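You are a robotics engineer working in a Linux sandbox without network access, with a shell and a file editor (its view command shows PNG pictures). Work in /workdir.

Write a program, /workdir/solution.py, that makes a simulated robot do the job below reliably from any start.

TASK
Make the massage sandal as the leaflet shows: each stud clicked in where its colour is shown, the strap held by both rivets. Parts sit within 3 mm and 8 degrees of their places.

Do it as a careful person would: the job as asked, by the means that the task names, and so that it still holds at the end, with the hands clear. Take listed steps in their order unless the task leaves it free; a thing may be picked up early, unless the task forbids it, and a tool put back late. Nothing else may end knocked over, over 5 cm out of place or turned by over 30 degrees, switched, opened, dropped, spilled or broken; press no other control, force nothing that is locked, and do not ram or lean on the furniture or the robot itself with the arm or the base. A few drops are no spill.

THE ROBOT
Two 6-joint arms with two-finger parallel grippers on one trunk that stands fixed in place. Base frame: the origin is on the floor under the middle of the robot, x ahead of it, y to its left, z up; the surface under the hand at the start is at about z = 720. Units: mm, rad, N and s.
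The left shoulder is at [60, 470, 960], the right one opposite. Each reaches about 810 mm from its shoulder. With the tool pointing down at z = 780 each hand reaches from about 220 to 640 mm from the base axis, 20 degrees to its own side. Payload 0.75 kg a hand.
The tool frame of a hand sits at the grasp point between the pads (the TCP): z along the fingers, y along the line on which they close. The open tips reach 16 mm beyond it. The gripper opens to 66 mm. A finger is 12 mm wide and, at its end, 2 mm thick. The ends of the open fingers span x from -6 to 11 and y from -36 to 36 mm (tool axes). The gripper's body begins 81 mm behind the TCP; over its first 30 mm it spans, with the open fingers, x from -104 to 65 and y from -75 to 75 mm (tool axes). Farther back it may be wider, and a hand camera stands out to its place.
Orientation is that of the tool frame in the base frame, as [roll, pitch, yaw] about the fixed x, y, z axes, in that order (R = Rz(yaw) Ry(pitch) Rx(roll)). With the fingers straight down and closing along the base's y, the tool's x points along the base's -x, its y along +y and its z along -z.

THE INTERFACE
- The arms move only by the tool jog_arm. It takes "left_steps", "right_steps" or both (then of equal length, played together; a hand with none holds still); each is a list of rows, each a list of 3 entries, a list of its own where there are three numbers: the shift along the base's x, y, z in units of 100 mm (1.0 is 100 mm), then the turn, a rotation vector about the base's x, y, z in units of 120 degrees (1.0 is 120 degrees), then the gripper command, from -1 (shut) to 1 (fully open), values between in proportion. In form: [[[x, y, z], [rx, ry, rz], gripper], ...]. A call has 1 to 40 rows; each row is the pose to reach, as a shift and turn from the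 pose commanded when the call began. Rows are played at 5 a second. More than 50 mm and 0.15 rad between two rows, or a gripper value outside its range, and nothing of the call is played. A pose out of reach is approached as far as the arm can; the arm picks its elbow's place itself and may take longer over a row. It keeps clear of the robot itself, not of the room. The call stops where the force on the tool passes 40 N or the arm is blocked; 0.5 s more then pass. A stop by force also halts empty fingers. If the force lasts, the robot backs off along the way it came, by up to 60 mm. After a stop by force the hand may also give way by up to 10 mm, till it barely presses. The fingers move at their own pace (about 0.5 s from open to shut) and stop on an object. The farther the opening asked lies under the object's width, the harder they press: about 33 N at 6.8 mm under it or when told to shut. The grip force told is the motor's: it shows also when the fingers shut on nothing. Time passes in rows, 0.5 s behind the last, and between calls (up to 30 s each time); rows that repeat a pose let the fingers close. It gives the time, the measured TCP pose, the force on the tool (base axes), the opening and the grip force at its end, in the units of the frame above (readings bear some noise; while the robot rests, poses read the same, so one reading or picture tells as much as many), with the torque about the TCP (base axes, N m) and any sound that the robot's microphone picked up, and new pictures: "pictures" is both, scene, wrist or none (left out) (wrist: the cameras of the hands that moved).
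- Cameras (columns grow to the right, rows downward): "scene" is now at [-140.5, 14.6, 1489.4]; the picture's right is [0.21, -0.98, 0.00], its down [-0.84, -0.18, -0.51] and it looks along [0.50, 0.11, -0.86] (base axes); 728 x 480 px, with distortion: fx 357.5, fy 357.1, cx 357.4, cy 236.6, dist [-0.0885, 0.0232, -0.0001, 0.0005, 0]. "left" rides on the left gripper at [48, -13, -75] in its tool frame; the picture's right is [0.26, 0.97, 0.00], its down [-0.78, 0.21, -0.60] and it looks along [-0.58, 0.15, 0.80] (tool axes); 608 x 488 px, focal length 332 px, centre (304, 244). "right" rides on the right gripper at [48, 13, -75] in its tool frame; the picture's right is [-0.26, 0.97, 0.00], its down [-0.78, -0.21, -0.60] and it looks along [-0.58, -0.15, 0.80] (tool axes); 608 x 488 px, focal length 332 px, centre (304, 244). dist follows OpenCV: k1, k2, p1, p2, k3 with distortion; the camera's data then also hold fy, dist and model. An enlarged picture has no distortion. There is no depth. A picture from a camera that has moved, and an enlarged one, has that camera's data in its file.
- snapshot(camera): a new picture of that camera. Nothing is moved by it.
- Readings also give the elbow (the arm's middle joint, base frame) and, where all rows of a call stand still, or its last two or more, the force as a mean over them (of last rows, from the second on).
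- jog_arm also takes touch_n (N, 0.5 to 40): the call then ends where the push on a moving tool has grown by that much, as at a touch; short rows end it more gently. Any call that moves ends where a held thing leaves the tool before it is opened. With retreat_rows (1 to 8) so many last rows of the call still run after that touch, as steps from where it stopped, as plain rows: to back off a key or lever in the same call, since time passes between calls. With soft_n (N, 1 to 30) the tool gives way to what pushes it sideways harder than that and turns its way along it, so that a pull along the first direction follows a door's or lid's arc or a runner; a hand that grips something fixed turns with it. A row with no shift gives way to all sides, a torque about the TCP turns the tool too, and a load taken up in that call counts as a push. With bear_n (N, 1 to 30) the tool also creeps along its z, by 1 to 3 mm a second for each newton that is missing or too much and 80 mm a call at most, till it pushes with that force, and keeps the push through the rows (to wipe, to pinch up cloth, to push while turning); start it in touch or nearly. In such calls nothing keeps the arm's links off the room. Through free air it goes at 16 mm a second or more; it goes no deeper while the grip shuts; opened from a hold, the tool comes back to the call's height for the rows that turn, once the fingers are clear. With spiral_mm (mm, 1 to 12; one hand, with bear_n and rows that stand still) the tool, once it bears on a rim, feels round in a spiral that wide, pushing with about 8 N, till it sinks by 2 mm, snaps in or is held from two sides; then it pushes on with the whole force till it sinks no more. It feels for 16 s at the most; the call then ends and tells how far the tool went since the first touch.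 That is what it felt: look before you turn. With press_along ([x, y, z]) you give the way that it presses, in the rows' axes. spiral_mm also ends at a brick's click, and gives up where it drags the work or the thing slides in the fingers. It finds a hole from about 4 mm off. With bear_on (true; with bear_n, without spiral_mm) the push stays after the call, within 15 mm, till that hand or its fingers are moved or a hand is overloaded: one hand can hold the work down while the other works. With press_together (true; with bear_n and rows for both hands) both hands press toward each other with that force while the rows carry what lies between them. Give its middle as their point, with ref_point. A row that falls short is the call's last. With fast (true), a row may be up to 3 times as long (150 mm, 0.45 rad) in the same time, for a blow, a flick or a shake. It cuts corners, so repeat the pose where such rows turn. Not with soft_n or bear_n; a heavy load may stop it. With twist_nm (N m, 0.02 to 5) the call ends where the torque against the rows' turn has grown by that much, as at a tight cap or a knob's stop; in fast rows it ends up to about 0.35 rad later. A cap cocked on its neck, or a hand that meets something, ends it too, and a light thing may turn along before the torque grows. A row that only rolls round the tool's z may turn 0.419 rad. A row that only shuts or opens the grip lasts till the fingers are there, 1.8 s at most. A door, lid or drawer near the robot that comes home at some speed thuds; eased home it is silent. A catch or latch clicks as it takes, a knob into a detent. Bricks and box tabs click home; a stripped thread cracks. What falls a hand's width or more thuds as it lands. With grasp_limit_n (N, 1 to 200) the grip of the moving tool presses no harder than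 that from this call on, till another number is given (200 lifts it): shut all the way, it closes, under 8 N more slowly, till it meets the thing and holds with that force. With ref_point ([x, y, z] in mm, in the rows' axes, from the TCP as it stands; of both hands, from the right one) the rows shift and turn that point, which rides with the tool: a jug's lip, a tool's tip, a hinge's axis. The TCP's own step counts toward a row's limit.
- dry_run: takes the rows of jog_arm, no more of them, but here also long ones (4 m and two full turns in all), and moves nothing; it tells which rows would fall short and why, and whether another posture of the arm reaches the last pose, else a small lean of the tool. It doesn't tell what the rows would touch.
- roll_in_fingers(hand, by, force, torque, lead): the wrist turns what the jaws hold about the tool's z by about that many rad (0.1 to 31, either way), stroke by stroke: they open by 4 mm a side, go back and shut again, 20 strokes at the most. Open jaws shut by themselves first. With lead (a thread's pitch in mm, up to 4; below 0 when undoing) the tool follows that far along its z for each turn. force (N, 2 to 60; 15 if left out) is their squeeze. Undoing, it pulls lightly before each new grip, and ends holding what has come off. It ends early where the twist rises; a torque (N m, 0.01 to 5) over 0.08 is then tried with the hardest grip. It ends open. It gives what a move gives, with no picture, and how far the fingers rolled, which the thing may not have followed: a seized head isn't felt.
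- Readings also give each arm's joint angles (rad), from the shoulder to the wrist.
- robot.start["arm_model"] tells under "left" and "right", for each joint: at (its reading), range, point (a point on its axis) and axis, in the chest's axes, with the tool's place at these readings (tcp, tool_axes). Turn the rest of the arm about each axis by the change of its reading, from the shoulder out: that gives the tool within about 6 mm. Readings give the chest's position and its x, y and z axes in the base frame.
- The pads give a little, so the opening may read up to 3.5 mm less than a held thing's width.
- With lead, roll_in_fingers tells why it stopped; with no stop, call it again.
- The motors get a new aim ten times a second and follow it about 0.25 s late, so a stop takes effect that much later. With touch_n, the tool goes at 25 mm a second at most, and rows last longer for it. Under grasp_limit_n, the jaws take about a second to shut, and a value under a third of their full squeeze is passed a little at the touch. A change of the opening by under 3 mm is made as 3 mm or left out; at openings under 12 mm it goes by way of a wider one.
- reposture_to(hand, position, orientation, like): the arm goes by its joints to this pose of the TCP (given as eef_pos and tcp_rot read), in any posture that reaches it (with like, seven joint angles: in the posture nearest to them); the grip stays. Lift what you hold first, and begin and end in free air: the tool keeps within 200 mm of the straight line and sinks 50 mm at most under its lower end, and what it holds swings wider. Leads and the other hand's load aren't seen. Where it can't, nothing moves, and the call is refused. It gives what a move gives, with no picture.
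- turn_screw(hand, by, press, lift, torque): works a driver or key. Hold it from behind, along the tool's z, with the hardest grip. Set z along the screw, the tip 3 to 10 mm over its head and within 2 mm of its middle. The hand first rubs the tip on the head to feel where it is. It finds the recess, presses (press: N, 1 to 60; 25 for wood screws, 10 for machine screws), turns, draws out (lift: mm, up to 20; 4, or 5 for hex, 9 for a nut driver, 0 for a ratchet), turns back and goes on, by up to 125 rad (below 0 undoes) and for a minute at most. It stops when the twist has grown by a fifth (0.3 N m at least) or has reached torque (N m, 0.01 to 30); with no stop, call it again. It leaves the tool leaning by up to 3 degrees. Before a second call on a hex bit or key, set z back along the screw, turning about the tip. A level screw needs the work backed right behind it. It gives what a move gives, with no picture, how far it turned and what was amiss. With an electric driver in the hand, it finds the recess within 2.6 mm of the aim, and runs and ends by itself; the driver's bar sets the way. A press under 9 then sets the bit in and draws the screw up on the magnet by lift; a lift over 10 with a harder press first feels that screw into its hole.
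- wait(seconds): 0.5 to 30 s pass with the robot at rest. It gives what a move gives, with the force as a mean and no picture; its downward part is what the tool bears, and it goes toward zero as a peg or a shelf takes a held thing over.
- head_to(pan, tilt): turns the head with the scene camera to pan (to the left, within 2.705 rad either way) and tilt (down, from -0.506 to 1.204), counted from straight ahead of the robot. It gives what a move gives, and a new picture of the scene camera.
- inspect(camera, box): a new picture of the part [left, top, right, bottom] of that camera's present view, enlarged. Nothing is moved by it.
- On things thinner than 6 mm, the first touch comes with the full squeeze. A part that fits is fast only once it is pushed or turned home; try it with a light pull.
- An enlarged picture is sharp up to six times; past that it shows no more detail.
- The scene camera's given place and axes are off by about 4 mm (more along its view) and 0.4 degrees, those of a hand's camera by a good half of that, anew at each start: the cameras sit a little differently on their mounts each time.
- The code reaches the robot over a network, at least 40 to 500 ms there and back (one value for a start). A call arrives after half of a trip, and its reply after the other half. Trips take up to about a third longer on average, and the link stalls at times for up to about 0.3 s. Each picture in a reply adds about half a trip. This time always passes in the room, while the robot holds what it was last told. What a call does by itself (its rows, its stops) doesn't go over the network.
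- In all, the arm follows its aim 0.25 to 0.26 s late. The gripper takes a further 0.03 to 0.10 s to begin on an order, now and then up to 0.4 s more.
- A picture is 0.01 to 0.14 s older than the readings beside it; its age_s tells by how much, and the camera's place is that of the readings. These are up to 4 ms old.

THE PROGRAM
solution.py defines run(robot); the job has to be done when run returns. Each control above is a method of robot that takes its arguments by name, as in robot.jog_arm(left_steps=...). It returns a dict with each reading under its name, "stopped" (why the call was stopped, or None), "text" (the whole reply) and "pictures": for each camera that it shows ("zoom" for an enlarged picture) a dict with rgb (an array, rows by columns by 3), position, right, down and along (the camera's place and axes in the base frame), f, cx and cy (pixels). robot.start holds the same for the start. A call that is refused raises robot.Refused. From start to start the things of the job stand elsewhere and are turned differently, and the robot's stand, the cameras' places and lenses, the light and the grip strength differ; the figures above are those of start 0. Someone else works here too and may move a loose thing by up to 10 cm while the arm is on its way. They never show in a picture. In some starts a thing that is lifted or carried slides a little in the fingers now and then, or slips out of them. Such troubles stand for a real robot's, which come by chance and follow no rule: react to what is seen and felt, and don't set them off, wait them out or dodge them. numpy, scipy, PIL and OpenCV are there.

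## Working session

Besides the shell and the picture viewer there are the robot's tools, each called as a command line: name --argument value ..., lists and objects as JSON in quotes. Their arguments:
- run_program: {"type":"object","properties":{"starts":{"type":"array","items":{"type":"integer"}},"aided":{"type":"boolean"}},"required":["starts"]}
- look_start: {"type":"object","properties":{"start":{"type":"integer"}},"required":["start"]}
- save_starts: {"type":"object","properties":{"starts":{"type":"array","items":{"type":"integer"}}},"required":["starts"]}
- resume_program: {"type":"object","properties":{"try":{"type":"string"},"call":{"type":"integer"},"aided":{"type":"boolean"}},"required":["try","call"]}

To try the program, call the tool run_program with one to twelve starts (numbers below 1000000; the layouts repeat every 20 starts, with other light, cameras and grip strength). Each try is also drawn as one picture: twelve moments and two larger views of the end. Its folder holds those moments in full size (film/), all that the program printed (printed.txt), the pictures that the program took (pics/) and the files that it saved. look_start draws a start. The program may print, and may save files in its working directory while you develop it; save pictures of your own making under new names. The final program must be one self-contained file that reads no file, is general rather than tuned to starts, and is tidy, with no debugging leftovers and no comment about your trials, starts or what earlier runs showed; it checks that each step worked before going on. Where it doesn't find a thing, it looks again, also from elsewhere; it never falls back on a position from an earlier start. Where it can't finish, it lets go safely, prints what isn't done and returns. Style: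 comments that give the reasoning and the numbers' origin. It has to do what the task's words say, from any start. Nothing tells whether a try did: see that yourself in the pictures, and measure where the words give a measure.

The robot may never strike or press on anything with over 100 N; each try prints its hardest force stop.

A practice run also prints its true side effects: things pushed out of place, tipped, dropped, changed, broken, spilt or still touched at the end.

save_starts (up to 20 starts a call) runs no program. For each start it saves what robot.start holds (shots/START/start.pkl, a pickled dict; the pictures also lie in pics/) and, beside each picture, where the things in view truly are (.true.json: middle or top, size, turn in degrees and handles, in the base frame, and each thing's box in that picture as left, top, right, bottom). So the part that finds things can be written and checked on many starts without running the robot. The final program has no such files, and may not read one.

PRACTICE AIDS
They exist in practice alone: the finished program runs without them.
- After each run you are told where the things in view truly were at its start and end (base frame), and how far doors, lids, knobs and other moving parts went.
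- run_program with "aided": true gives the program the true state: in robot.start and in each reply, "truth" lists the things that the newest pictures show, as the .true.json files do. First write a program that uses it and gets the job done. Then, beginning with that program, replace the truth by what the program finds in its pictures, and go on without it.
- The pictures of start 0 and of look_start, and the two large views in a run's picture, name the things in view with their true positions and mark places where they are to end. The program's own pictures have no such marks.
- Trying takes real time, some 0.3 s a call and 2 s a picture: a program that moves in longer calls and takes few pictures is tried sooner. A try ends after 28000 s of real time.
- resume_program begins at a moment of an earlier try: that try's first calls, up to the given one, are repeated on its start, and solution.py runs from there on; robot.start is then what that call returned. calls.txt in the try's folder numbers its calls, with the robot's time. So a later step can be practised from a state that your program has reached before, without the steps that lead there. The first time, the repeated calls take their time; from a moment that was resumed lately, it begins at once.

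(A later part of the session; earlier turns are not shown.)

```bash
cd /workdir && cat src/d_world.py
```

```text
# ---------------------------------------------------------------- what is where
class Chart:
    """A grid over the table, seen from above; rows run along x."""

    corner, cell, shape = np.array([120.0, -900.0]), 2.0, (380, 900)
    points = np.stack(np.meshgrid(corner[0] + cell * np.arange(shape[0]),
                                  corner[1] + cell * np.arange(shape[1]), indexing='ij'), -1)

    @classmethod
    def index(cls, points):
        cells = np.clip(np.rint((points[..., :2] - cls.corner) / cls.cell), 0, np.array(cls.shape) - 1).astype(int)
        return cells[..., 0], cells[..., 1]

    @classmethod
    def fill(cls, image, polygon, value):
        corners = (polygon[:, 1::-1] - cls.corner[::-1]) / cls.cell
        return cv2.fillPoly(image, [np.int32(corners * 16)], float(value), shift=4)

    @classmethod
    def of(cls, view, image, z):
        """An image of the view's size, laid out on the grid as if all in it were at height z."""
        pixels = view.project(np.dstack([cls.points, np.full(cls.shape, z)]))
        return view.sample(pixels, image) * view.inside(pixels)

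    @classmethod
    def best_fit(cls, image, polygons, yaws, allowed):
        """Where a pattern of (polygon, weight) agrees best with the image: score, place and yaw."""
        best = (-np.inf,)
        reach = int(max(norm(polygon[:, :2]).max() for polygon, _ in polygons) / cls.cell) + 1
        padded = np.pad(image, reach).astype(np.float32)
        for yaw in yaws:
            pattern = np.zeros((2 * reach + 1,) * 2, np.float32)
            for polygon, weight in polygons:
                cv2.fillPoly(pattern, [np.int32(((polygon @ rz(yaw).T)[:, 1::-1] / cls.cell + reach) * 16)],
                             float(weight), shift=4)
            score = np.where(allowed, cv2.matchTemplate(padded, pattern, cv2.TM_CCORR), -np.inf)
            cell = np.unravel_index(score.argmax(), cls.shape)
            best = max(best, (score[cell] / pattern.clip(0).sum(), cls.points[cell], yaw), key=lambda b: b[0])
        return best


def plan_of(points):
    """The convex outline of points as seen from above."""
    return points[cv2.convexHull(points[:, :2].astype(np.float32), returnPoints=False)[:, 0]]


def rectangle(xs, ys):
    return plan_of(box(xs, ys, (0,)))


def within(polygon, point):
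    """How far a point lies inside a polygon, seen from above (outside: below 0)."""
    return cv2.pointPolygonTest(polygon[:, :2].astype(np.float32), (float(point[0]), float(point[1])), True)


class Part:
    """A stud or rivet. The scene camera tells on which ray it is, a hand camera how it rests."""

    def __init__(self, kind, middle, ray, level):
        self.kind, self.middle, self.ray, self.level = kind, middle, ray, level
        self.centre = self.axis = None
        self.failures = 0

    @property
    def shape(self):
        return SHAPES[self.kind]

    def rest(self, axis, level, sunk=0.0):
        """Moves the head's middle along the ray to the height that this way of resting gives."""
        inward = axis * self.shape.height * 0.45
        z = level + self.shape.rest_height(axis) - sunk - inward[2]
        self.middle = self.middle + self.ray * (z - self.middle[2]) / self.ray[2]
        self.centre, self.axis, self.level = self.middle + inward, axis, level
        return self

    def solids(self):
        if self.axis is None:       # it may stand or lie, with its stem any way
            return [self.middle + CIRCLE * (self.shape.radius + 6) + UP * 12]
        return self.shape.at(self.centre, self.axis)


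# Three enlarged pictures show the board and the table round it: their middles and the y that each is for.
TILES = [(np.array([30, y, BOARD]), low, high) for y, low, high in ((-300, -640, -150), (0, -150, 150), (300, 150, 640))]


class World:
    """The kit as the scene camera sees it."""

    def __init__(self, link):
        self.link = link
        self.board = self.sole = self.strap = None      # poses: place and axes
        self.parts = []                                 # the loose ones
        self.filled, self.clicked = set(), set()        # numbers of holes
        self.strap_seated = False
        self.pan = self.wide = None                     # of the head, and its whole view

    # -------------------------------------------------------- the model
    def on_board(self, points):
        return self.board[0] + points @ self.board[1].T

    def on_sole(self, points):
        return self.sole[0] + points @ self.sole[1].T

    @staticmethod
    def seat(k):
        """Where the head's underside rests at hole k, in the sole frame."""
        return HOLES[k] + UP * (FOOT if k in RIVETS else 0)

    def seated_part(self, k):
        return Part(KINDS[k], self.on_sole(self.seat(k) + UP * 5), -UP, SOLE).rest(
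            -UP, self.on_sole(self.seat(k))[2], SHAPES[KINDS[k]].stem)

    def studs_in(self):
        return set(STUDS) <= self.clicked

    def open_holes(self, kind=None):
        return [k for k in (*STUDS, *RIVETS) if k not in self.filled and kind in (None, KINDS[k])]

    def marks(self):
        """What a picture of the sole shows: rows for match_spots and pieces for trace."""
        rows, pieces = [], []
        for k, kind in enumerate(KINDS):
            if k in self.filled:
                shape = SHAPES[kind]
                rows.append((*self.seat(k) + UP * shape.height * 0.46, shape.radius * 1.03,
                             COLOURS.index(kind.replace('brass', 'yellow'))))
                lift = 0 if k in self.clicked else 1
                pieces.append(Piece(shape.at(self.seat(k) + UP * lift, -UP)[0], kind))
            elif k in STUDS or not self.strap_seated:
                rows.append((*HOLES[k], HOLE_RADII[k], 0))
                pieces.append(self.rim(k))
            elif k in RIVETS:
                pieces.append(self.rim(k))
        return np.array(rows), pieces + [Piece(piece.points, None) for piece in STRAP[:16]] * self.strap_seated

    def rim(self, k):
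        """The rim of hole k, or of the hole in the lug over it."""
        if k in RIVETS and self.strap_seated:
            return Piece(self.seat(k) + CIRCLE * LUG_HOLE, 'dark', solid=False)
        return Piece(HOLES[k] + CIRCLE * HOLE_RADII[k], 'dark', solid=False)

    def level_under(self, point, on_wood):
        if on_wood:
            return SOLE if within(self.on_sole(SOLE_EDGE), point) > -12 else RACK
        return BOARD if np.all(np.abs((point - self.board[0]) @ self.board[1])[:2] < BOARD_HALF + 2) else TABLE

    def heights(self, without=()):
        """A chart of the tops of all things but those named or given."""
        chart = np.full(Chart.shape, TABLE, np.float32)
        for xs, ys, height in CLUTTER:
            Chart.fill(chart, self.on_board(rectangle(xs, ys)), TABLE + height)
        chart[Chart.points[..., 0] < PLINTH_FRONT] = PLINTH_TOP
        for part in self.parts:     # where a part lies, there is no clutter
            Chart.fill(chart, part.middle + CIRCLE * 30, TABLE)
        Chart.fill(chart, self.on_board(rectangle(*np.outer(BOARD_HALF, (-1, 1)))), BOARD)
        solids = [self.on_board(rack) for rack in RACKS]
        solids += [points for part in self.parts if part not in without for points in part.solids()]
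        if 'sole' not in without:
            Chart.fill(chart, self.on_sole(SOLE_EDGE), SOLE)
            solids += [self.seated_part(k).solids()[0] for k in self.filled if k not in without]
        if self.strap is not None and 'strap' not in without and not (self.strap_seated and 'sole' in without):
            solids += [piece.at(*self.strap) for piece in STRAP]
        for points in sorted(solids, key=lambda points: points[:, 2].max()):
            top = Chart.fill(np.zeros_like(chart), plan_of(points), points[:, 2].max())
            np.maximum(chart, top, out=chart)
        return chart

    # -------------------------------------------------------- looking
    def aim_head(self, pan):
        """At this tilt the board, 0.95 m off, is in the middle of the picture."""
        if pan != self.pan:
            self.pan, self.wide = pan, View(self.link.call('head_to', pan=pan, tilt=0.8)['pictures']['scene'])

    def zoom(self, point, width):
        return View(self.link.call('inspect', camera='scene', box=self.wide.zoom_box(point, width))['pictures']['zoom'])

    def survey(self):
        """Finds everything anew. The arms must be out of the way."""
        view = self.zoom(np.array([450.0, 0, BOARD]) if self.board is None else self.board[0] + UP * BOARD, 1300)
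        self.find_board(view)
        tiles = [self.zoom(self.on_board(middle), 600) for middle, _, _ in TILES]
        self.fit_board(tiles[::2])
        self.find_sole(view)
        self.strap_seated = bool(self.filled & set(RIVETS)) or self.studs_in() and self.strap_sits()
        if self.strap_seated:
            self.strap = self.sole
        else:
            self.find_strap(view)
        self.find_parts(tiles)

    def find_board(self, view):
        """By its two wooden racks and its wooden margin, with grey round them."""
        half = np.outer(BOARD_HALF, (-1, 1))
        pattern = [(rectangle(*half) - (15, 0, 0), 0.7), (rectangle(*half * 0.97) - (15, 0, 0), 0)]
        for rack in RACKS:
            middle = rack.mean(0)
            pattern += [(middle + (plan_of(rack) - middle) * 1.45, -0.8), (plan_of(rack) - (7, 0, 0), 0),
                        (plan_of(rack), 1)]
        score, place, yaw = Chart.best_fit(Chart.of(view, view.mask('wood'), RACK), pattern,
                                           np.radians(np.arange(-8, 8.1, 1)), Chart.points[..., 0] < 600)
        if score < 0.3:
            raise Failed('the board is not in sight')
        self.board = np.r_[place, 0], rz(yaw)

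    def fit_board(self, views):
        """More exactly by the free holes of the racks."""
        seen = [view.on_level(spot[:2], RACK) for view in views for spot in find_holes(view, 15) if spot[2] < 6]
        seen = np.reshape(seen, (-1, 1, 3))
        spots, holes = np.nonzero(norm(seen - self.on_board(RACK_HOLES)) < 9)

        def residuals(x):
            position, axes = shifted(self.board, self.board[0], x)
            return (position + RACK_HOLES[holes] @ axes.T - seen[spots, 0])[:, :2].ravel() / 0.5

        self.board = shifted(self.board, self.board[0], solve(residuals, np.zeros(6), np.array([3, 3, 1e-3, 1e-6, 1e-6, 0.01]))[0])
        log('board', len(spots), self.board[0], np.degrees(azimuth_of(self.board[1][:, 0])))  #DEV

    def find_sole(self, view):
        """By its outline, and then exactly by its holes and studs."""
        wood = view.mask('wood').astype(np.uint8)
        for rack in RACKS:
            Hull(view, self.on_board(rack)).paint(wood, value=0)
        pattern = [(SOLE_EDGE * (1.15, 1.4, 0), -0.7), (SOLE_EDGE * (1.04, 1.12, 0), 0), (SOLE_EDGE, 1)]
        chart, near = Chart.of(view, wood, SOLE - 10), norm(Chart.points - self.board[0][:2]) < 260
        score, place, yaw = Chart.best_fit(chart, pattern, np.radians(np.arange(0, 180, 6)), near)
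        if score < 0.25:
            raise Failed('the sole is not in sight')
        # The outline does not tell heel from toe for sure; the holes do.
        self.fit_sole(np.zeros(3), np.r_[place, SOLE], (yaw, yaw + np.pi), 12, 5)

    def fit_sole(self, local, point, yaws, leeway, least):
        """By at least so many marks, given how it may be turned and, within leeway, where one of its points is."""
        poses = [(point - rz(yaw) @ local, rz(yaw)) for yaw in yaws]
        middle = np.mean([position for position, _ in poses], 0)
        view = self.zoom(middle, 400)
        spots = find_spots(view, 2 * int(6 * view.scale(middle)) + 1)
        spots = spots[norm(view.on_level(spots[:, :2], SOLE) - middle) < 160]
        pose, seen = max((match_spots(view, spots, self.marks()[0], pose, point, (leeway, leeway, 1, 0.02, 0.03, 0.1))
                          for pose in poses), key=lambda match: len(match[1]))
        log('sole', len(seen), len(spots), pose[0], np.degrees(turn_vector(pose[1])), truth(self.link, 'sole', middle))  #DEV
        if len(seen) < least:
            dump('nosole', view, dots=spots)  #DEV
            raise Failed('the holes of the sole are not in sight')
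        self.sole = view.on_level(view.project(pose[0]), SOLE), rz(azimuth_of(pose[1][:, 0]))

    def strap_sits(self):
        """Whether the strap's outline is just where it is with all pegs in their holes."""
        view = self.zoom(self.on_sole(STRAP_MIDDLE), 220)
        pose, shown, good = trace([view], STRAP, self.sole, self.on_sole(STRAP_MIDDLE), (3, 3, 1, 0.04, 0.04, 0.04),
                                  reaches=(3, 2, 1))
        # Its distance is told too poorly to count. A peg beside its hole shows at least 4 mm off.
        off = norm(view.project(pose[0] + HOLES[PEGS] @ pose[1].T) - view.project(self.on_sole(HOLES[PEGS])))
        off = off.max() / view.scale(pose[0])
        dump('sits %.2f %.1f' % (good.sum() / shown.sum(), off), view)  #DEV
        return bool(good.sum() > 0.3 * shown.sum() and off < 3)

    def find_strap(self, wide):
        """Tries the darkest places of its size in turn, beginning where it last was."""
        allowed = Chart.fill(np.zeros(Chart.shape, np.float32), self.on_board(rectangle((-165, 200), (-620, 620))), 1)
        for xs, ys, _ in CLUTTER:
            Chart.fill(allowed, self.on_board(rectangle(xs, ys)), 0)
        board = self.on_board(box(range(-120, 121, 20), range(-300, 301, 20), (BOARD,)))
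        grey = np.median(wide.sample(wide.project(board)[None]).max(2))
        dark = cv2.GaussianBlur(Chart.of(wide, darkness(wide, grey), BOARD + 25) * allowed, (0, 0), 20 / Chart.cell)
        if self.strap is not None:
            dark[norm(Chart.points - self.strap[0][:2]) < 80] *= 2
        for _ in range(3):
            middle = np.r_[Chart.points[np.unravel_index(dark.argmax(), Chart.shape)], BOARD + 25]
            dark[norm(Chart.points - middle[:2]) < 70] = 0
            view = self.zoom(middle, 320)
            # In its true pose about half of its outline lies on edges, in a wrong one up to a third.
            share, pose = search_strap(view, darkness(view, grey), middle, self.strap, False)
            if share < 0.43:
                other = search_strap(view, darkness(view, grey), middle, None, True)
                share, pose = (other[0] - 0.05, other[1]) if other[0] - 0.05 > share else (share, pose)
            dump('strap %.2f' % share, view, [p.at(*pose) for p in STRAP[-4:]])  #DEV
            if share > 0.3:
                self.strap = self.dropped(view, *pose)
                log('strap', self.strap[0] + self.strap[1] @ [22.2, 0, 26], np.degrees(turn_vector(self.strap[1])), truth(self.link, 'strap', middle))  #DEV
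                return
        self.strap = None

    def dropped(self, view, position, axes):
        """The strap's size tells its distance less well than the height of what it rests on does."""
        ground, middle = self.heights(['strap', *self.parts]), position + axes @ STRAP_MIDDLE
        points = np.concatenate([piece.at(position, axes) for piece in STRAP])
        for z in np.arange(SOLE + 80, TABLE, -0.5):
            shift = view.on_level(view.project(middle), z) - middle
            if np.any(points[:, 2] + shift[2] < ground[Chart.index(points + shift)] - 1.5):
                break
        return position + shift, axes

    def find_parts(self, tiles):
        """Finds the loose studs and rivets, and those that stand in the sole."""
        found = []
        for view, (middle, low, high) in zip(tiles, TILES):
            scale = view.scale(self.on_board(middle))
            for colour in ('red', 'yellow', 'blue'):
                for blob in find_blobs(view, colour, scale):
                    local = (view.on_level(blob.middle, BOARD + 10) - self.board[0]) @ self.board[1]
                    if low <= local[1] < high and -190 < local[0] < 300:
                        found.append((blob, blob.kind(colour), local))
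            dump('tile', view, dots=[(*b.middle, 14) for b, _, _ in found if b.view is view])  #DEV
        filled, loose = set(self.clicked), []
        for blob, kind, local in found:
            view, shape = blob.view, SHAPES[kind]
            holes = {k for k in self.filled if TINTS[KINDS[k]] == TINTS[kind] and norm(
                view.on_level(blob.middle, SOLE + self.seat(k)[2] + 6)[:2] - self.on_sole(HOLES[k])[:2]) < 8}
            if holes:
                filled |= holes
                continue
            low = view.on_level(blob.middle, BOARD + 9)
            rack_top = view.on_level(blob.middle, RACK + 6)
            if within(self.on_sole(SOLE_EDGE), low) > -3:
                level = SOLE
            elif (norm(self.on_board(RACK_HOLES)[:, :2] - rack_top[:2]).min() < 9
                  or max(within(plan_of(self.on_board(rack)), low) for rack in RACKS) > 0):
                level = RACK
            else:
                level = self.level_under(low, False)
            middle = view.on_level(blob.middle, level + 9)
            # Clutter has these colours too, but seldom a stud's outline, and it lies off the board.
            likeness = max(blob.overlap(shape, blob.align(shape, axis, view.depth(middle), 40), axis)
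                           for axis in resting_axes()[:26:2])
            doubt = 1 - likeness + np.maximum(np.abs(local[:2]) - BOARD_HALF, 0).max() / 600
            # What is known of a part holds as long as it has not moved.
            same = [part for part in self.parts if TINTS[part.kind] == TINTS[kind]
                    and norm(view.project(part.middle) - blob.middle) < 2 * blob.scale]
            loose.append((doubt, same[0] if same else Part(kind, middle, view.ray(blob.middle), level)))
        loose = [part for doubt, part in sorted(loose, key=lambda p: p[0]) if doubt < 0.62]
        self.filled, self.parts = filled, []
        for kinds in (('red',), ('blue',), ('yellow', 'brass')):
            self.parts += [part for part in loose if part.kind in kinds][:sum(len(self.open_holes(k)) for k in kinds)]
        log('parts', [(p.kind[:2], *p.middle.astype(int).tolist()) for p in self.parts], 'filled', self.filled)  #DEV


def darkness(view, grey):
    """From 0 to 1: how much darker than the board's grey each place is. The strap is half as bright."""
    return np.clip((0.85 - cv2.GaussianBlur(view.rgb.max(2), (0, 0), 0.8) / grey) / 0.3, 0, 1)


def search_strap(view, dark, middle, known, toppled):
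    """The strap within 45 mm of this place: the share of its outline that lies on edges, and its pose."""
    scale = 0.7 if toppled else 1.2     # px a mm in the search
    shrink, reach, size = scale / view.scale(middle), int(45 * scale), int(85 * scale)
    corner = np.rint(view.project(middle) * shrink).astype(int) - size
    dark = cv2.resize(dark, None, fx=shrink, fy=shrink, interpolation=cv2.INTER_AREA)
    dark = cv2.warpAffine(dark, np.c_[np.eye(2), reach - corner], (2 * (reach + size) + 1,) * 2)

    def fit(axes):
        """How well, at its best place, the silhouette at these axes stands out dark; and that pose."""
        position, shape = middle - axes @ STRAP_MIDDLE, np.zeros((2 * size + 1,) * 2, np.float32)
        for piece in STRAP:
            pixels = view.project(piece.at(position, axes)) * shrink - corner
            cv2.fillConvexPoly(shape, cv2.convexHull(np.int32(pixels * 16)), 1, shift=4)
        score = cv2.matchTemplate(dark, shape - cv2.GaussianBlur(shape, (0, 0), 5 * scale) * 0.85, cv2.TM_CCORR)
        shift = (np.array(np.unravel_index(score.argmax(), score.shape))[::-1] - reach) / shrink
        return (score.max() - 0.06 * shape.sum(),
                position + view.on_level(view.project(middle) + shift, middle[2]) - middle, axes)

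    def best(fits, count):
        """Front and back look much alike, so the best fits of several sorts are kept."""
        kept = []
        for found in sorted(fits, key=lambda found: -found[0]):
            if len(kept) < count and all(norm(turn_vector(found[2].T @ other[2])) > 0.5 for other in kept):
                kept.append(found)
        return kept

    if toppled:
        fits = best(map(fit, Rotation.from_quat(np.random.default_rng(0).normal(size=(900, 4))).as_matrix()), 16)
        for step in (0.25, 0.15, 0.15, 0.1, 0.05, 0.05):
            fits = [best([found] + [fit(turn(d) @ found[2]) for d in np.r_[np.eye(3), -np.eye(3)] * step], 1)[0]
                    for found in fits]
    else:
        fits = [fit(rz(yaw)) for yaw in np.radians(np.arange(0, 360, 10))]
    poses = [found[1:] for found in best(fits, 8 if toppled else 3)]
    if known is not None and norm(known[0] + known[1] @ STRAP_MIDDLE - middle) < 55:
        poses.append(known)
    found = []
    for pose in poses:
        for reaches in ((5, 3), (3, 2, 1)):
            pose, shown, good = trace([view], STRAP, pose, pose[0] + pose[1] @ STRAP_MIDDLE,
                                      (4, 4, 4, 0.08, 0.08, 0.08) if toppled else (4, 4, 1, 0.04, 0.04, 0.08), reaches=reaches)
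        found.append((good.sum() / max(shown.sum(), 1), pose))
    log('   strap fits', [(round(float(s), 2), *np.degrees(turn_vector(p[1])).astype(int).tolist()) for s, p in found])  #DEV
    return max(found, key=lambda f: f[0])
```

```bash
cd /workdir && cat src/e_plan.py
```

```text
# ---------------------------------------------------------------- planning
HOVER = 45.0


class Ground:
    """What the hand must keep clear of: the chart of heights, grown sideways by margins."""

    MARGINS = (0, 2, 4, 8, 16)

    def __init__(self, heights, doubt):
        self.doubt, self.random = doubt, np.random.default_rng(doubt)
        self.charts = np.array([cv2.dilate(heights, cv2.getStructuringElement(cv2.MORPH_ELLIPSE, (m + 1, m + 1)))
                                for m in self.MARGINS])

    def gap(self, points, margin=4):
        return points[..., 2] - self.charts[(margin, *Chart.index(points))]

    def tightness(self, arm, position, axes, opening):
        """0 if the hand has room to spare, 2 if it is tight, 6 if it may graze, else infinite.

        The tips may all but touch. Farther up, allowance is made for a hand that truly is
        2 or 3 mm lower and turned by 2 or 3 degrees."""
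        points, far = hand_points(arm.side, round(opening))
        points, margin = position + points @ axes.T, (far > 20).astype(int) + (far > 60)
        for more, needed, tightness in ((0, 0.04 * far - 1, np.inf), (1, np.minimum(0.2 * far - 1.5, 2 + 0.035 * far), 6),
                                        (2, np.minimum(0.3 * far - 2, 3 + 0.055 * far), 2)):
            if np.any(self.gap(points, margin + more) < needed):
                return tightness
        return 0

    def cost(self, arm, position, axes, opening, tightest=2, force=5):
        """How awkward it is to come down to this pose, and to bear down there with this force."""
        slack = arm.slack(position, axes)
        if slack > 0:
            slack = min(slack, arm.slack(position + approach(axes) * HOVER, axes))
        if slack > 0 and position[0] < 400:
            # To bear down, the soft shoulder's aim has to lead by about 0.004 rad a newton.
            slack *= not arm.meets_plinth(arm.joints_for(position, axes) + np.eye(6)[1] * 0.004 * force, 12)
        tightness = self.tightness(arm, position, axes, opening) if slack > 0 else np.inf
        if tightness > tightest:
            return np.inf
        # After failures chance has a say, so that the same way is not tried again and again.
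        return 5 * max(0, 1 - slack / 0.35) ** 2 + tightness + min(self.doubt, 3) * self.random.random()

    def hover(self, arm, position, axes, opening):
        """A place over this pose where the hand is safe before its camera has told where it truly is."""
        position = position + approach(axes) * HOVER
        return position + UP * max(0, 14 - self.gap(position + arm.bulk(opening) @ axes.T).min())


def approach(axes):
    """The way to a place from which the hand comes down, for each mm of height.

    From straight above, the camera of a leaning hand would have the goal at its picture's edge."""
    way = UP - axes[:, 2]
    return way / way[2]


def hold_angle(axes, axis):
    """The angle from the fingers to the stem, above 0 toward the camera's side."""
    return np.arctan2(axes[:, 0] @ axis, axes[:, 2] @ axis)


def hold_point(angle):
    """Where in the tool frame the head's underside should be at this hold angle."""
    axis = np.array([np.sin(angle), 0, np.cos(angle)])
    if abs(angle) > 1.0:        # only to lay it down anew: the head's middle 3.5 mm within the pads
        return TIP - UP * 3.5 + axis * Shape.wall / 2
    # The pads cover the head's side, but end 2.8 mm short of its underside, so that
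    # they are clear of the sole when the stud is home.
    share = np.clip(angle / 0.87, -1, 1)
    return TIP + [TIP_HALF * share, 0, 0] + axis * (2.8 + TIP_HALF * (1 - abs(share)) * abs(axis[0]))


def lowest_tip(position, axes):
    """The height of the fingertips' lower corner at this pose of the tool."""
    return position[2] + axes[2] @ TIP - TIP_HALF * abs(axes[2, 0])


def held_to_set_in(arm):
    """Whether the hand holds its part by the head, with the stem free and about ahead."""
    return arm.load[1][2, 2] > 0.45 and abs(arm.load[1][1, 2]) < 0.12 and arm.width > 2 * PIN + 2


# How to grip a part: the tool's axes, the part's origin in the tool frame, the width
# between the pads when they hold it, and their opening before that.
Grasp = collections.namedtuple('Grasp', 'cost arm axes point width opening', defaults=(None,) * 5)


def cheapest(options, nothing=Grasp(np.inf)):
    """The option whose first entry, its cost, is least."""
    return min(options, key=lambda option: option[0], default=nothing)


# A hold on the strap: its pose in the tool frame, and its width between the pads.
Hold = collections.namedtuple('Hold', 'cost load width')


def arch_hold(side, tilt):
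    """The jaws are on the two edges of the arch's top.

    Nearly upright, the hand's camera sees most of both seams, and the studs before and behind."""
    axes = ry(np.arctan(SLOPE)) @ lean(side * np.pi / 2, tilt)
    top = arch(np.mean(BAND), np.array([np.pi / 2]), 2)[0]
    return Hold(4 * abs(tilt - 0.12), ((3, 0, 1) - axes.T @ top, axes.T), np.ptp(BAND))


def foot_hold(v, end, side, tilt):
    """The jaws are across one end of a foot. So a toppled strap can be swung up."""
    axes = lean(np.pi * (end * side > 0), tilt * side)
    return Hold(5, (TIP - UP * 8 - axes.T @ (24 + 27 * end, v, FOOT / 2), axes.T), 2 * FOOT_HALF)


def tool_for(pose, load):
    """The tool's pose at which a thing that is held like load has this pose."""
    axes = pose[1] @ load[1].T
    return pose[0] - axes @ load[0], axes


STRAP_HOLDS = [arch_hold(side, tilt) for side in (1, -1) for tilt in (-0.3, -0.1, 0.1, 0.3, 0.5)]
RESCUE_HOLDS = ([arch_hold(side, tilt) for side in (1, -1) for tilt in (-0.8, -0.55, 0.8)]
                + [foot_hold(*way) for way in itertools.product((39, -39), (1, -1), (1, -1), (0.65, 0.9, 1.15, 2.0, 2.3))])
AZIMUTHS = np.radians(np.arange(0, 360, 15))
# The hand's body touches the table beyond about -42 and 54 degrees. A stud that lies
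# flat is thus picked at one end of this range and set in at the other.
TILTS = np.radians([-40, -30, -20, -10, 0, 10, 20, 30, 40, 50])
HOLD_RANGE = np.radians([-44, 56])


class Planner:
    """Chooses arms, grasps, holes and places by trying all and adding up their awkwardness."""

    def __init__(self, world, arms, without, doubt):
        self.world, self.arms = world, arms
        self.ground = Ground(world.heights(without), doubt)
        self.known = {}

    def feasible(self, centre, grasps, tightest=2, extra=0):
        """Those of these grasps that an arm can reach on a part at this place, each with its whole cost."""
        for grasp, arm in itertools.product(grasps, self.arms):
            if norm((centre - arm.shoulder)[:2]) < 760:
                cost = self.ground.cost(arm, centre - grasp.axes @ grasp.point, grasp.axes, grasp.opening, tightest)
                if cost < np.inf:
                    yield grasp._replace(cost=grasp.cost + cost + extra, arm=arm)

    def grasps(self, part, tilts=TILTS):
        """All ways to grip a part across its head with level jaws."""
        azimuths = AZIMUTHS if abs(part.axis[2]) > 0.95 else azimuth_of(part.axis) + np.array([0, np.pi])
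        width, found = 2 * part.shape.radius, []
        for azimuth, tilt in itertools.product(azimuths, tilts):
            axes = lean(azimuth, tilt)
            point = hold_point(hold_angle(axes, part.axis))
            # On a small head that lies flat, the tips' lower corner meets the board first.
            point -= axes[2] * max(0, part.level - lowest_tip(part.centre - axes @ point, axes))
            found.append(Grasp(0.3 * abs(tilt), None, axes, point, width, width + 13))
        return self.feasible(part.centre, found)

    def cramped_grasps(self, part):
        """Ways to grip a part that lies close to something: by head or stem with the jaws
        rolled about it, askew, or from end to end. They open less, and serve only to lay it elsewhere."""
        shape, axis = part.shape, part.axis
        azimuths = AZIMUTHS if abs(axis[2]) > 0.95 else azimuth_of(axis) + np.array([0, np.pi])
        holds = [(1 + 4 * abs(roll), turn(axis * roll) @ heading(azimuth + np.pi / 2), along, width)
                 for azimuth in azimuths for roll in (0, 0.2, -0.2, 0.4, -0.4)[:1 if abs(axis[2]) > 0.95 else 5]
                 for along, width in ((-shape.wall / 2, 2 * shape.radius), (0.75 * shape.stem, 2 * PIN))]
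        if abs(axis[2]) < 0.5:
            holds += [(2, side * axis, (shape.stem - shape.height) / 2, shape.stem + shape.height) for side in (1, -1)]
            holds += [(1 + 2 * abs(skew), heading(azimuth + np.pi / 2 + skew), -shape.wall / 2,
                       2 * shape.radius * np.cos(skew) + shape.wall * abs(np.sin(skew)))
                      for azimuth in azimuths for skew in (0.3, -0.3, 0.6, -0.6, 0.9, -0.9)]
        found = []
        for (cost, jaws, along, width), tilt, (depth, play) in itertools.product(holds, TILTS, ((3, 10), (2, 6))):
            axes = lean(azimuth_of(jaws) - np.pi / 2, tilt)
            axes = turn_onto(axes[:, 1], jaws) @ axes
            # The fingers widen by 20 degrees; on the stem they must lean away from the head by as much.
            if along < 0.5 * shape.stem or abs(hold_angle(axes, axis)) > 1.88:
                found.append(Grasp(cost + 0.3 * abs(tilt) + (10 - play) / 2, None, axes,
                                   TIP - UP * depth - axes.T @ axis * along, width, width + play))
        # From afar it may seem some mm nearer to its neighbour than it is.
        away = max(CIRCLE, key=lambda way: self.ground.gap(part.centre + way * 8 + CIRCLE * 14, 0).clip(max=0).sum())
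        return [grasp for shift in (0, 4 + min(self.ground.doubt, 4))
                for grasp in self.feasible(part.centre + away * shift, found, 6, 1.5 * shift)]

    def setting(self, arm, kind, angle):
        """The best way to set in a stud that is held at this angle: cost, hole and azimuth."""
        key = arm.name, kind, round(angle, 2)
            world, best = self.world, (np.inf, None, None)
            for k in world.open_holes(kind) if HOLD_RANGE[0] < angle < HOLD_RANGE[1] else ():
                seat = world.on_sole(world.seat(k))
                own, other = (norm((seat - arm.shoulder * (1, s, 1))[:2]) for s in (1, -1))
                # Far holes come first, while no stud stands before them; each arm keeps to
                # its end; and past 15 degrees the camera sees the stem under the head.
                extra = (0.01 * (world.sole[0][0] + 120 - seat[0]) + 0.003 * (own - other + 400)
                         + 2 * max(0, 0.3 - angle) + 3 * max(0, angle - 0.7))
                if within(world.on_board(rectangle(*np.outer(BOARD_HALF, (-1, 1)))), seat) < 0:
                    extra += 6      # pressing here would tip the sole over the board's edge
                for azimuth in AZIMUTHS:
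                    axes = lean(azimuth, angle)
                    cost = self.ground.cost(arm, seat - axes @ hold_point(angle), axes,
                                            2 * SHAPES[kind].radius + 7, force=35)
                    best = cheapest([best, (cost + extra, k, azimuth)])
            self.known[key] = best

    def direct(self, part, tilts=TILTS):
        """The best grasp after which the part can be set in at once. It ends up a little straighter than planned."""
        return cheapest(g._replace(cost=g.cost + self.setting(g.arm, part.kind, 0.94 * hold_angle(g.axes, part.axis))[0])
                        for g in self.grasps(part, tilts))

    def places(self, kind):
        """Free places on the board and ways to lie there that allow a direct grasp, best first."""
            grid = box(np.arange(-100, 101, 25), np.arange(-275, 276, 25), (BOARD,)).reshape(9, -1, 3)
            costs, parts = np.full((*grid.shape[:2], 12), np.inf), {}
            for cell in np.ndindex(costs.shape):
                spot = self.world.on_board(grid[cell[:2]])
                if self.ground.gap(spot + CIRCLE * 10).min() > -1:
                    parts[cell] = Part(kind, spot, -UP, BOARD).rest(heading(AZIMUTHS[2 * cell[2]]), BOARD)
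                    costs[cell] = self.direct(parts[cell], TILTS[[0, -1]]).cost
            # It lands up to 10 mm off and may roll, so the places round should do too, and the edge be far.
            bad = np.pad(np.isinf(costs), 1, constant_values=True)[..., 1:-1] * 1.0
            costs += bad[2:, 1:-1] + bad[:-2, 1:-1] + bad[1:-1, 2:] + bad[1:-1, :-2]
            costs += np.maximum(70 - (BOARD_HALF - np.abs(grid[..., :2])).min(2, keepdims=True), 0) / 30
            self.known[kind] = sorted(((costs[cell], part) for cell, part in parts.items() if costs[cell] < np.inf),
                                      key=lambda option: option[0])
        return self.known[kind]

    def laying(self, arm, kind, point, axis, opening, origin):
        """The best way to lay down a part that is held so and lay like origin: cost and the tool's pose."""
        leans = []
        for tilt in TILTS:
            along = lean(0, tilt) @ axis
            # Let go from 30 degrees it still falls onto its side, more surely if its stem is the lower end.
            if -0.55 < along[2] < 0.5:
                leans.append((max(-4 * along[2], 8 * along[2]) + 0.3 * abs(tilt), tilt, along))
        best = (np.inf, None, None)
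        for extra, tilt, along in sorted(leans, key=lambda option: option[0])[:2]:
            height = BOARD + SHAPES[kind].rest_height(along)
            for later, part in self.places(kind):
                if later + extra > best[0]:
                    break
                axes = lean(azimuth_of(part.axis) - azimuth_of(along), tilt)
                position = np.r_[part.centre[:2], height] - axes @ point
                way = norm(part.centre - origin.centre)
                cost = later + extra + 0.004 * way + 6 * (way < 20 and part.axis @ origin.axis > 0.95)
                best = cheapest([best, (cost + self.ground.cost(arm, position + UP * 2, axes, opening), position, axes)])
        return best

    def relay(self, part):
        """The best grasp after which the part can be laid down better."""
        best = Grasp(np.inf)
        for grasps in (self.grasps, self.cramped_grasps):
            tried = set()
            for g in sorted(grasps(part), key=lambda g: g.cost):
                axis = g.axes.T @ part.axis
                key = g.arm, g.width, *np.round(axis, 1)
                if key not in tried and g.cost < best.cost:
                    tried.add(key)
                    cost = self.laying(g.arm, part.kind, g.point, axis, g.opening, part)[0]
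                    best = cheapest([best, g._replace(cost=g.cost + cost)])
            if best.cost < 11 and not self.ground.doubt:
                break
        return best

    def strap_cost(self, arm, pose, load):
        return self.ground.cost(arm, *tool_for(pose, load), FULL_OPENING, force=20)

    def strap_aside(self, arm, load):
        """The best place to set the strap down out of the way, and take it from later: cost and pose."""
        world, best = self.world, (np.inf, None)
        if 'aside' not in self.known:
            # The table beside the board's ends is bare. It ends 35 mm before the board does.
            spots = world.on_board(box((-65, -25, 15, 60), (-500, -450, -400, 400, 450, 500), (TABLE,)))
            if world.studs_in() or self.ground.doubt > 1:       # on the board it can pass from arm to arm
                spots = np.r_[spots, world.on_board(box(range(-85, 90, 34), range(-135, 140, 30), (BOARD,)))]
            things = np.array([part.middle for part in world.parts] + [world.sole[0]])
            # From 15 degrees it falls onto its pegs. One that is upside down gets only as far as its edge.
            stances = [(extra, ry(pitch), -min(piece.at(0, ry(pitch))[:, 2].min() for piece in STRAP))
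                       for extra, pitch in ((0, 0), (4, 0.25), (4, -0.25), (15, np.pi / 2))]
            self.known['aside'] = sorted((
                (extra + 6 * np.exp(-norm(things - spot) / 90).sum() + 0.003 * norm(spot - world.sole[0]),
                 (spot + UP * lift - rz(yaw) @ axes @ STRAP_MIDDLE * (1, 1, 0), rz(yaw) @ axes))
                for spot in spots if self.ground.gap(spot + CIRCLE * 45).min() > -1
                for yaw in AZIMUTHS[::2] for extra, axes, lift in stances), key=lambda option: option[0])
        for cost, pose in self.known['aside']:
            if cost < best[0]:
                cost += self.strap_cost(arm, pose, load)
            if cost < best[0] and world.studs_in() and pose[1][2, 2] > 0.5:
                cost += min(self.strap_grasp(pose, False)[0], 20)
            best = cheapest([best, (cost, pose)])
        return best

    def strap_grasp(self, pose, aside):
        """The best hold on the strap, to set it aside or on the sole: cost, arm and hold."""
        best = (np.inf, None, None)
        for hold, arm in itertools.product(STRAP_HOLDS + RESCUE_HOLDS * aside, self.arms):
            cost = hold.cost + self.strap_cost(arm, pose, hold.load)
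            if cost < best[0]:
                cost += self.strap_aside(arm, hold.load)[0] if aside else self.strap_cost(arm, self.world.sole, hold.load)
            best = cheapest([best, (cost, arm, hold)])
        return best

    def pressing(self, top):
        """The best way to press on a dome with shut fingers: cost, arm, point of the tool and its axes."""
        found = []
        for arm, azimuth, tilt in itertools.product(self.arms, AZIMUTHS, TILTS[2:]):
            axes, point = lean(azimuth, tilt), TIP + (TIP_HALF * np.clip(tilt / 0.3, -1, 1), 0, 0)
            found.append((self.ground.cost(arm, top - axes @ point, axes, 0, force=45) + 4 * abs(tilt), arm, point, axes))
        return cheapest(found)

    def viewpoint(self, point, distance, arms):
        """An arm and a pose whose camera looks nearly straight down on a point ahead of the fingers."""
        found = []
        for arm, azimuth, tilt in itertools.product(arms, AZIMUTHS[::2], np.radians([-30, -15, 0, 15, 30])):
            axes = lean(azimuth, tilt)
            position = point - axes[:, 2] * distance
            sight = point - position - axes @ arm.lens.origin
            cost = (self.ground.cost(arm, position, axes, 40) + 3 * angle_between(sight, -UP)
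                    + 0.2 * np.abs(arm.joints_for(position, axes) - arm.joints())[3:].max()
                    + 0.004 * norm(point - arm.shoulder))
            found.append((cost, arm, position, axes))
        return cheapest(found)

    def lookout(self, arm, position, axes):
        """A place near this one from which the hand's camera sees enough marks of the sole."""
        rows, found = self.world.marks()[0], []
        marks = self.world.on_sole(rows[:, :3])
        covers = [Hull(arm.lens, points) for points in [finger_hull(side, arm.width) for side in (1, -1)]
                  + [piece.at(*arm.load) for piece in pieces_of(arm.kind)]]
        for shift in np.r_[np.zeros((1, 3)), CIRCLE[::4] * 30, CIRCLE[::3] * 60]:
            place = self.ground.hover(arm, position + shift, axes, arm.width)
            pixels = arm.lens.project((marks - place) @ axes)
            seen = arm.lens.inside(pixels, 35) & np.all([cover.outside(pixels) > 30 for cover in covers], 0)
            rays = place + axes @ arm.lens.origin - marks
            rays = marks + rays / norm(rays[:, :2])[:, None] * (rows[:, 3] + np.arange(4, 100, 5)[:, None])[..., None]
            seen &= self.ground.gap(rays, 0).min(0) > -3
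            if not shift.any() or arm.slack(place, axes) > 0 and not arm.meets_plinth(arm.joints_for(place, axes), 15):
                found.append((norm(shift) / 70 - min(seen.sum(), 4), place))
        return cheapest(found)[1]

    def route(self, arm, goal):
        """Joint angles up to the goal. Where the hand would come near things, the shoulder lifts it."""
        start, points = arm.joints(), arm.bulk(max(arm.opening, arm.read('grip_width')))
        path = np.linspace(start, goal, int(np.abs((goal - start) * (20, 16, 12, 8, 8, 5)).max()) + 2)
        lifts = np.zeros(len(path))
        for k, q in enumerate(path):
            while lifts[k] < 0.8:
                position, axes = arm.forward(q - np.eye(6)[1] * lifts[k])
                if self.ground.gap(position - arm.offset + points @ axes.T).min() > (13 if k in (0, len(path) - 1) else 25):
                    break
                lifts[k] += 0.02
        numbers = np.arange(len(path))
        path[:, 1] -= (lifts - 0.025 * np.maximum(np.abs(numbers - numbers[:, None]) - 1, 0)).max(1)
        return [*path, goal]


# The sole slides, and a stud spins in its hole. Pulled by a stud, the sole follows like a
# trailer; how readily it turns depends on the radius of gyration of its support (mm).
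GYRATION = (60.0, 95.0)


def trail(yaw, lever, step, gyration):
    """The sole's yaw after a short step of the stud at lever. Places are complex numbers here."""
    return yaw + (np.conj(lever * np.exp(1j * yaw)) * step).imag / (gyration ** 2 + abs(lever) ** 2)


def strain(arm, places, pointing):
    """By about how many mm an arm is short of having its tips at these places of the sole, pointing so.

    It counts the reach, the wrist's range, and the plinth, from which the tips of a leaning hand keep 150 mm."""
    line = np.c_[places.real, places.imag, np.full(len(places), SOLE + 5)] - pointing * (HAND + TIP[2]) - arm.shoulder
    reach = norm(line)[:, None]
    rise = UP - line * line[:, 2:] / reach ** 2
    forearm = line / 2 - rise / norm(rise)[:, None] * np.sqrt(np.maximum(FOREARM ** 2 - reach ** 2 / 4, 0))
    bend = np.arccos((forearm * pointing).sum(1) / norm(forearm))
    return np.max([0 * bend, reach[:, 0] - 588, 200 * (LOWEST[4] + 0.05 - bend), 200 * (bend + 0.05 - HIGHEST[4]),
                   PLINTH_FRONT + 30 + 160 * np.maximum(pointing[..., 0], 0) - places.real], 0)


def sole_cost(world, arms, places, yaws):
    """How badly the sole would lie at each of these poses."""
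    holes = places[:, None] + np.exp(1j * yaws)[:, None] * (HOLES[:, 0] + 1j * HOLES[:, 1])
    near, far = np.sort([np.abs(holes - complex(*arm.shoulder[:2])) for arm in arms], 0)
    local = (holes - complex(*world.board[0][:2])) * np.exp(-1j * azimuth_of(world.board[1][:, 0]))
    # A part needs about 38 mm to the sole, here taken as 190 mm between two half circles, to be gripped.
    parts = (np.array([complex(*part.middle[:2]) for part in world.parts]) - places[:, None]) * np.exp(-1j * yaws)[:, None]
    cost = (np.maximum(48 + 38 - np.abs(parts - np.clip(parts.real, -100, 90)), 0) ** 2).sum(1) / 15 ** 2
    # The arch leaves room for a hand with a rivet only on the heel's side, up to 40 degrees
    # outward and 20 inward. The hand leans by 50 or 40 degrees, as it does to pick the rivet.
    for k in world.open_holes('brass'):
        cost += np.min([strain(arm, holes[:, k], np.c_[np.sin(tilt) * np.c_[np.cos(way), np.sin(way)], 0 * way - np.cos(tilt)])
                        for arm in arms for tilt, skew in ((0.87, 0.7), (0.87, 0.2), (0.87, -0.35), (0.7, 0.35), (0.7, -0.35))
                        for way in [yaws - skew * np.sign(HOLES[k, 1])]], 0) / 2
    # Pointing down, a hand reaches 585 mm from its shoulder; tilted, it reaches about 700.
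    return (cost + (np.maximum(near - 530, 0) ** 2).mean(1) / 30 ** 2
            + np.maximum(near.max(1) - 585, 0) ** 2 / 25 ** 2 + (np.maximum(far - 620, 0) ** 2).mean(1) / 70 ** 2
            + (np.maximum(np.abs(local.real) - BOARD_HALF[0] + 15, 0) ** 2).max(1) / 12 ** 2)


def plan_tow(world, arms, k, grasp, heights, guess=(0, 0, 0)):
    """As many pulls as guessed, on the stud in hole k, that bring the sole to a better pose: gain and pulls.

    Random pulls are played through with the trailer's law; the best breed the next round."""
    random = np.random.default_rng(k)
    blocked = cv2.distanceTransform((heights > BOARD + 3).astype(np.uint8), cv2.DIST_L2, 3)
    free = cv2.distanceTransform((heights <= BOARD + 3).astype(np.uint8), cv2.DIST_L2, 3)
    trouble = np.maximum(14 - (free - blocked) * Chart.cell, 0) ** 2 / 100
    lever = complex(*HOLES[k, :2])
    edge = np.r_[SOLE_EDGE, (SOLE_EDGE + np.roll(SOLE_EDGE, 1, 0)) / 2] @ [1, 1j, 0] - lever

    def outcome(pulls, gyration):
        pin = np.full(len(pulls), complex(*world.on_sole(HOLES[k])[:2]))
        yaw, worst = np.full(len(pulls), azimuth_of(world.sole[1][:, 0])), 0
        for step in np.repeat(pulls.T / 4, 4, 0):
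            yaw, pin = trail(yaw, lever, step, gyration), pin + step
            rim = pin[:, None] + edge * np.exp(1j * yaw)[:, None]
            worst = np.maximum(worst, trouble[Chart.index(np.dstack([rim.real, rim.imag]))].max(1)
                               + strain(grasp.arm, pin, grasp.axes[:, 2]) ** 2 / 20)
        return sole_cost(world, arms, pin - lever * np.exp(1j * yaw), yaw) + 2 * worst + 0.003 * np.abs(pulls).sum(1)

    best = np.outer((1, 0), guess).astype(complex)
    for scatter, count in ((70, 900), (30, 400), (14, 300), (6, 200)):
        noise = random.normal(0, scatter, (count, len(guess), 2)) @ [1, 1j]
        pulls = np.r_[best, best[random.integers(len(best), size=count)] + noise * (random.random(noise.shape) < 0.7)]
        costs = np.mean([outcome(pulls, gyration) for gyration in GYRATION], 0)
        best = pulls[np.argsort(costs)[:12]]
    return outcome(np.zeros((1, 3), complex), GYRATION[0])[0] - costs.min(), best[0]
```

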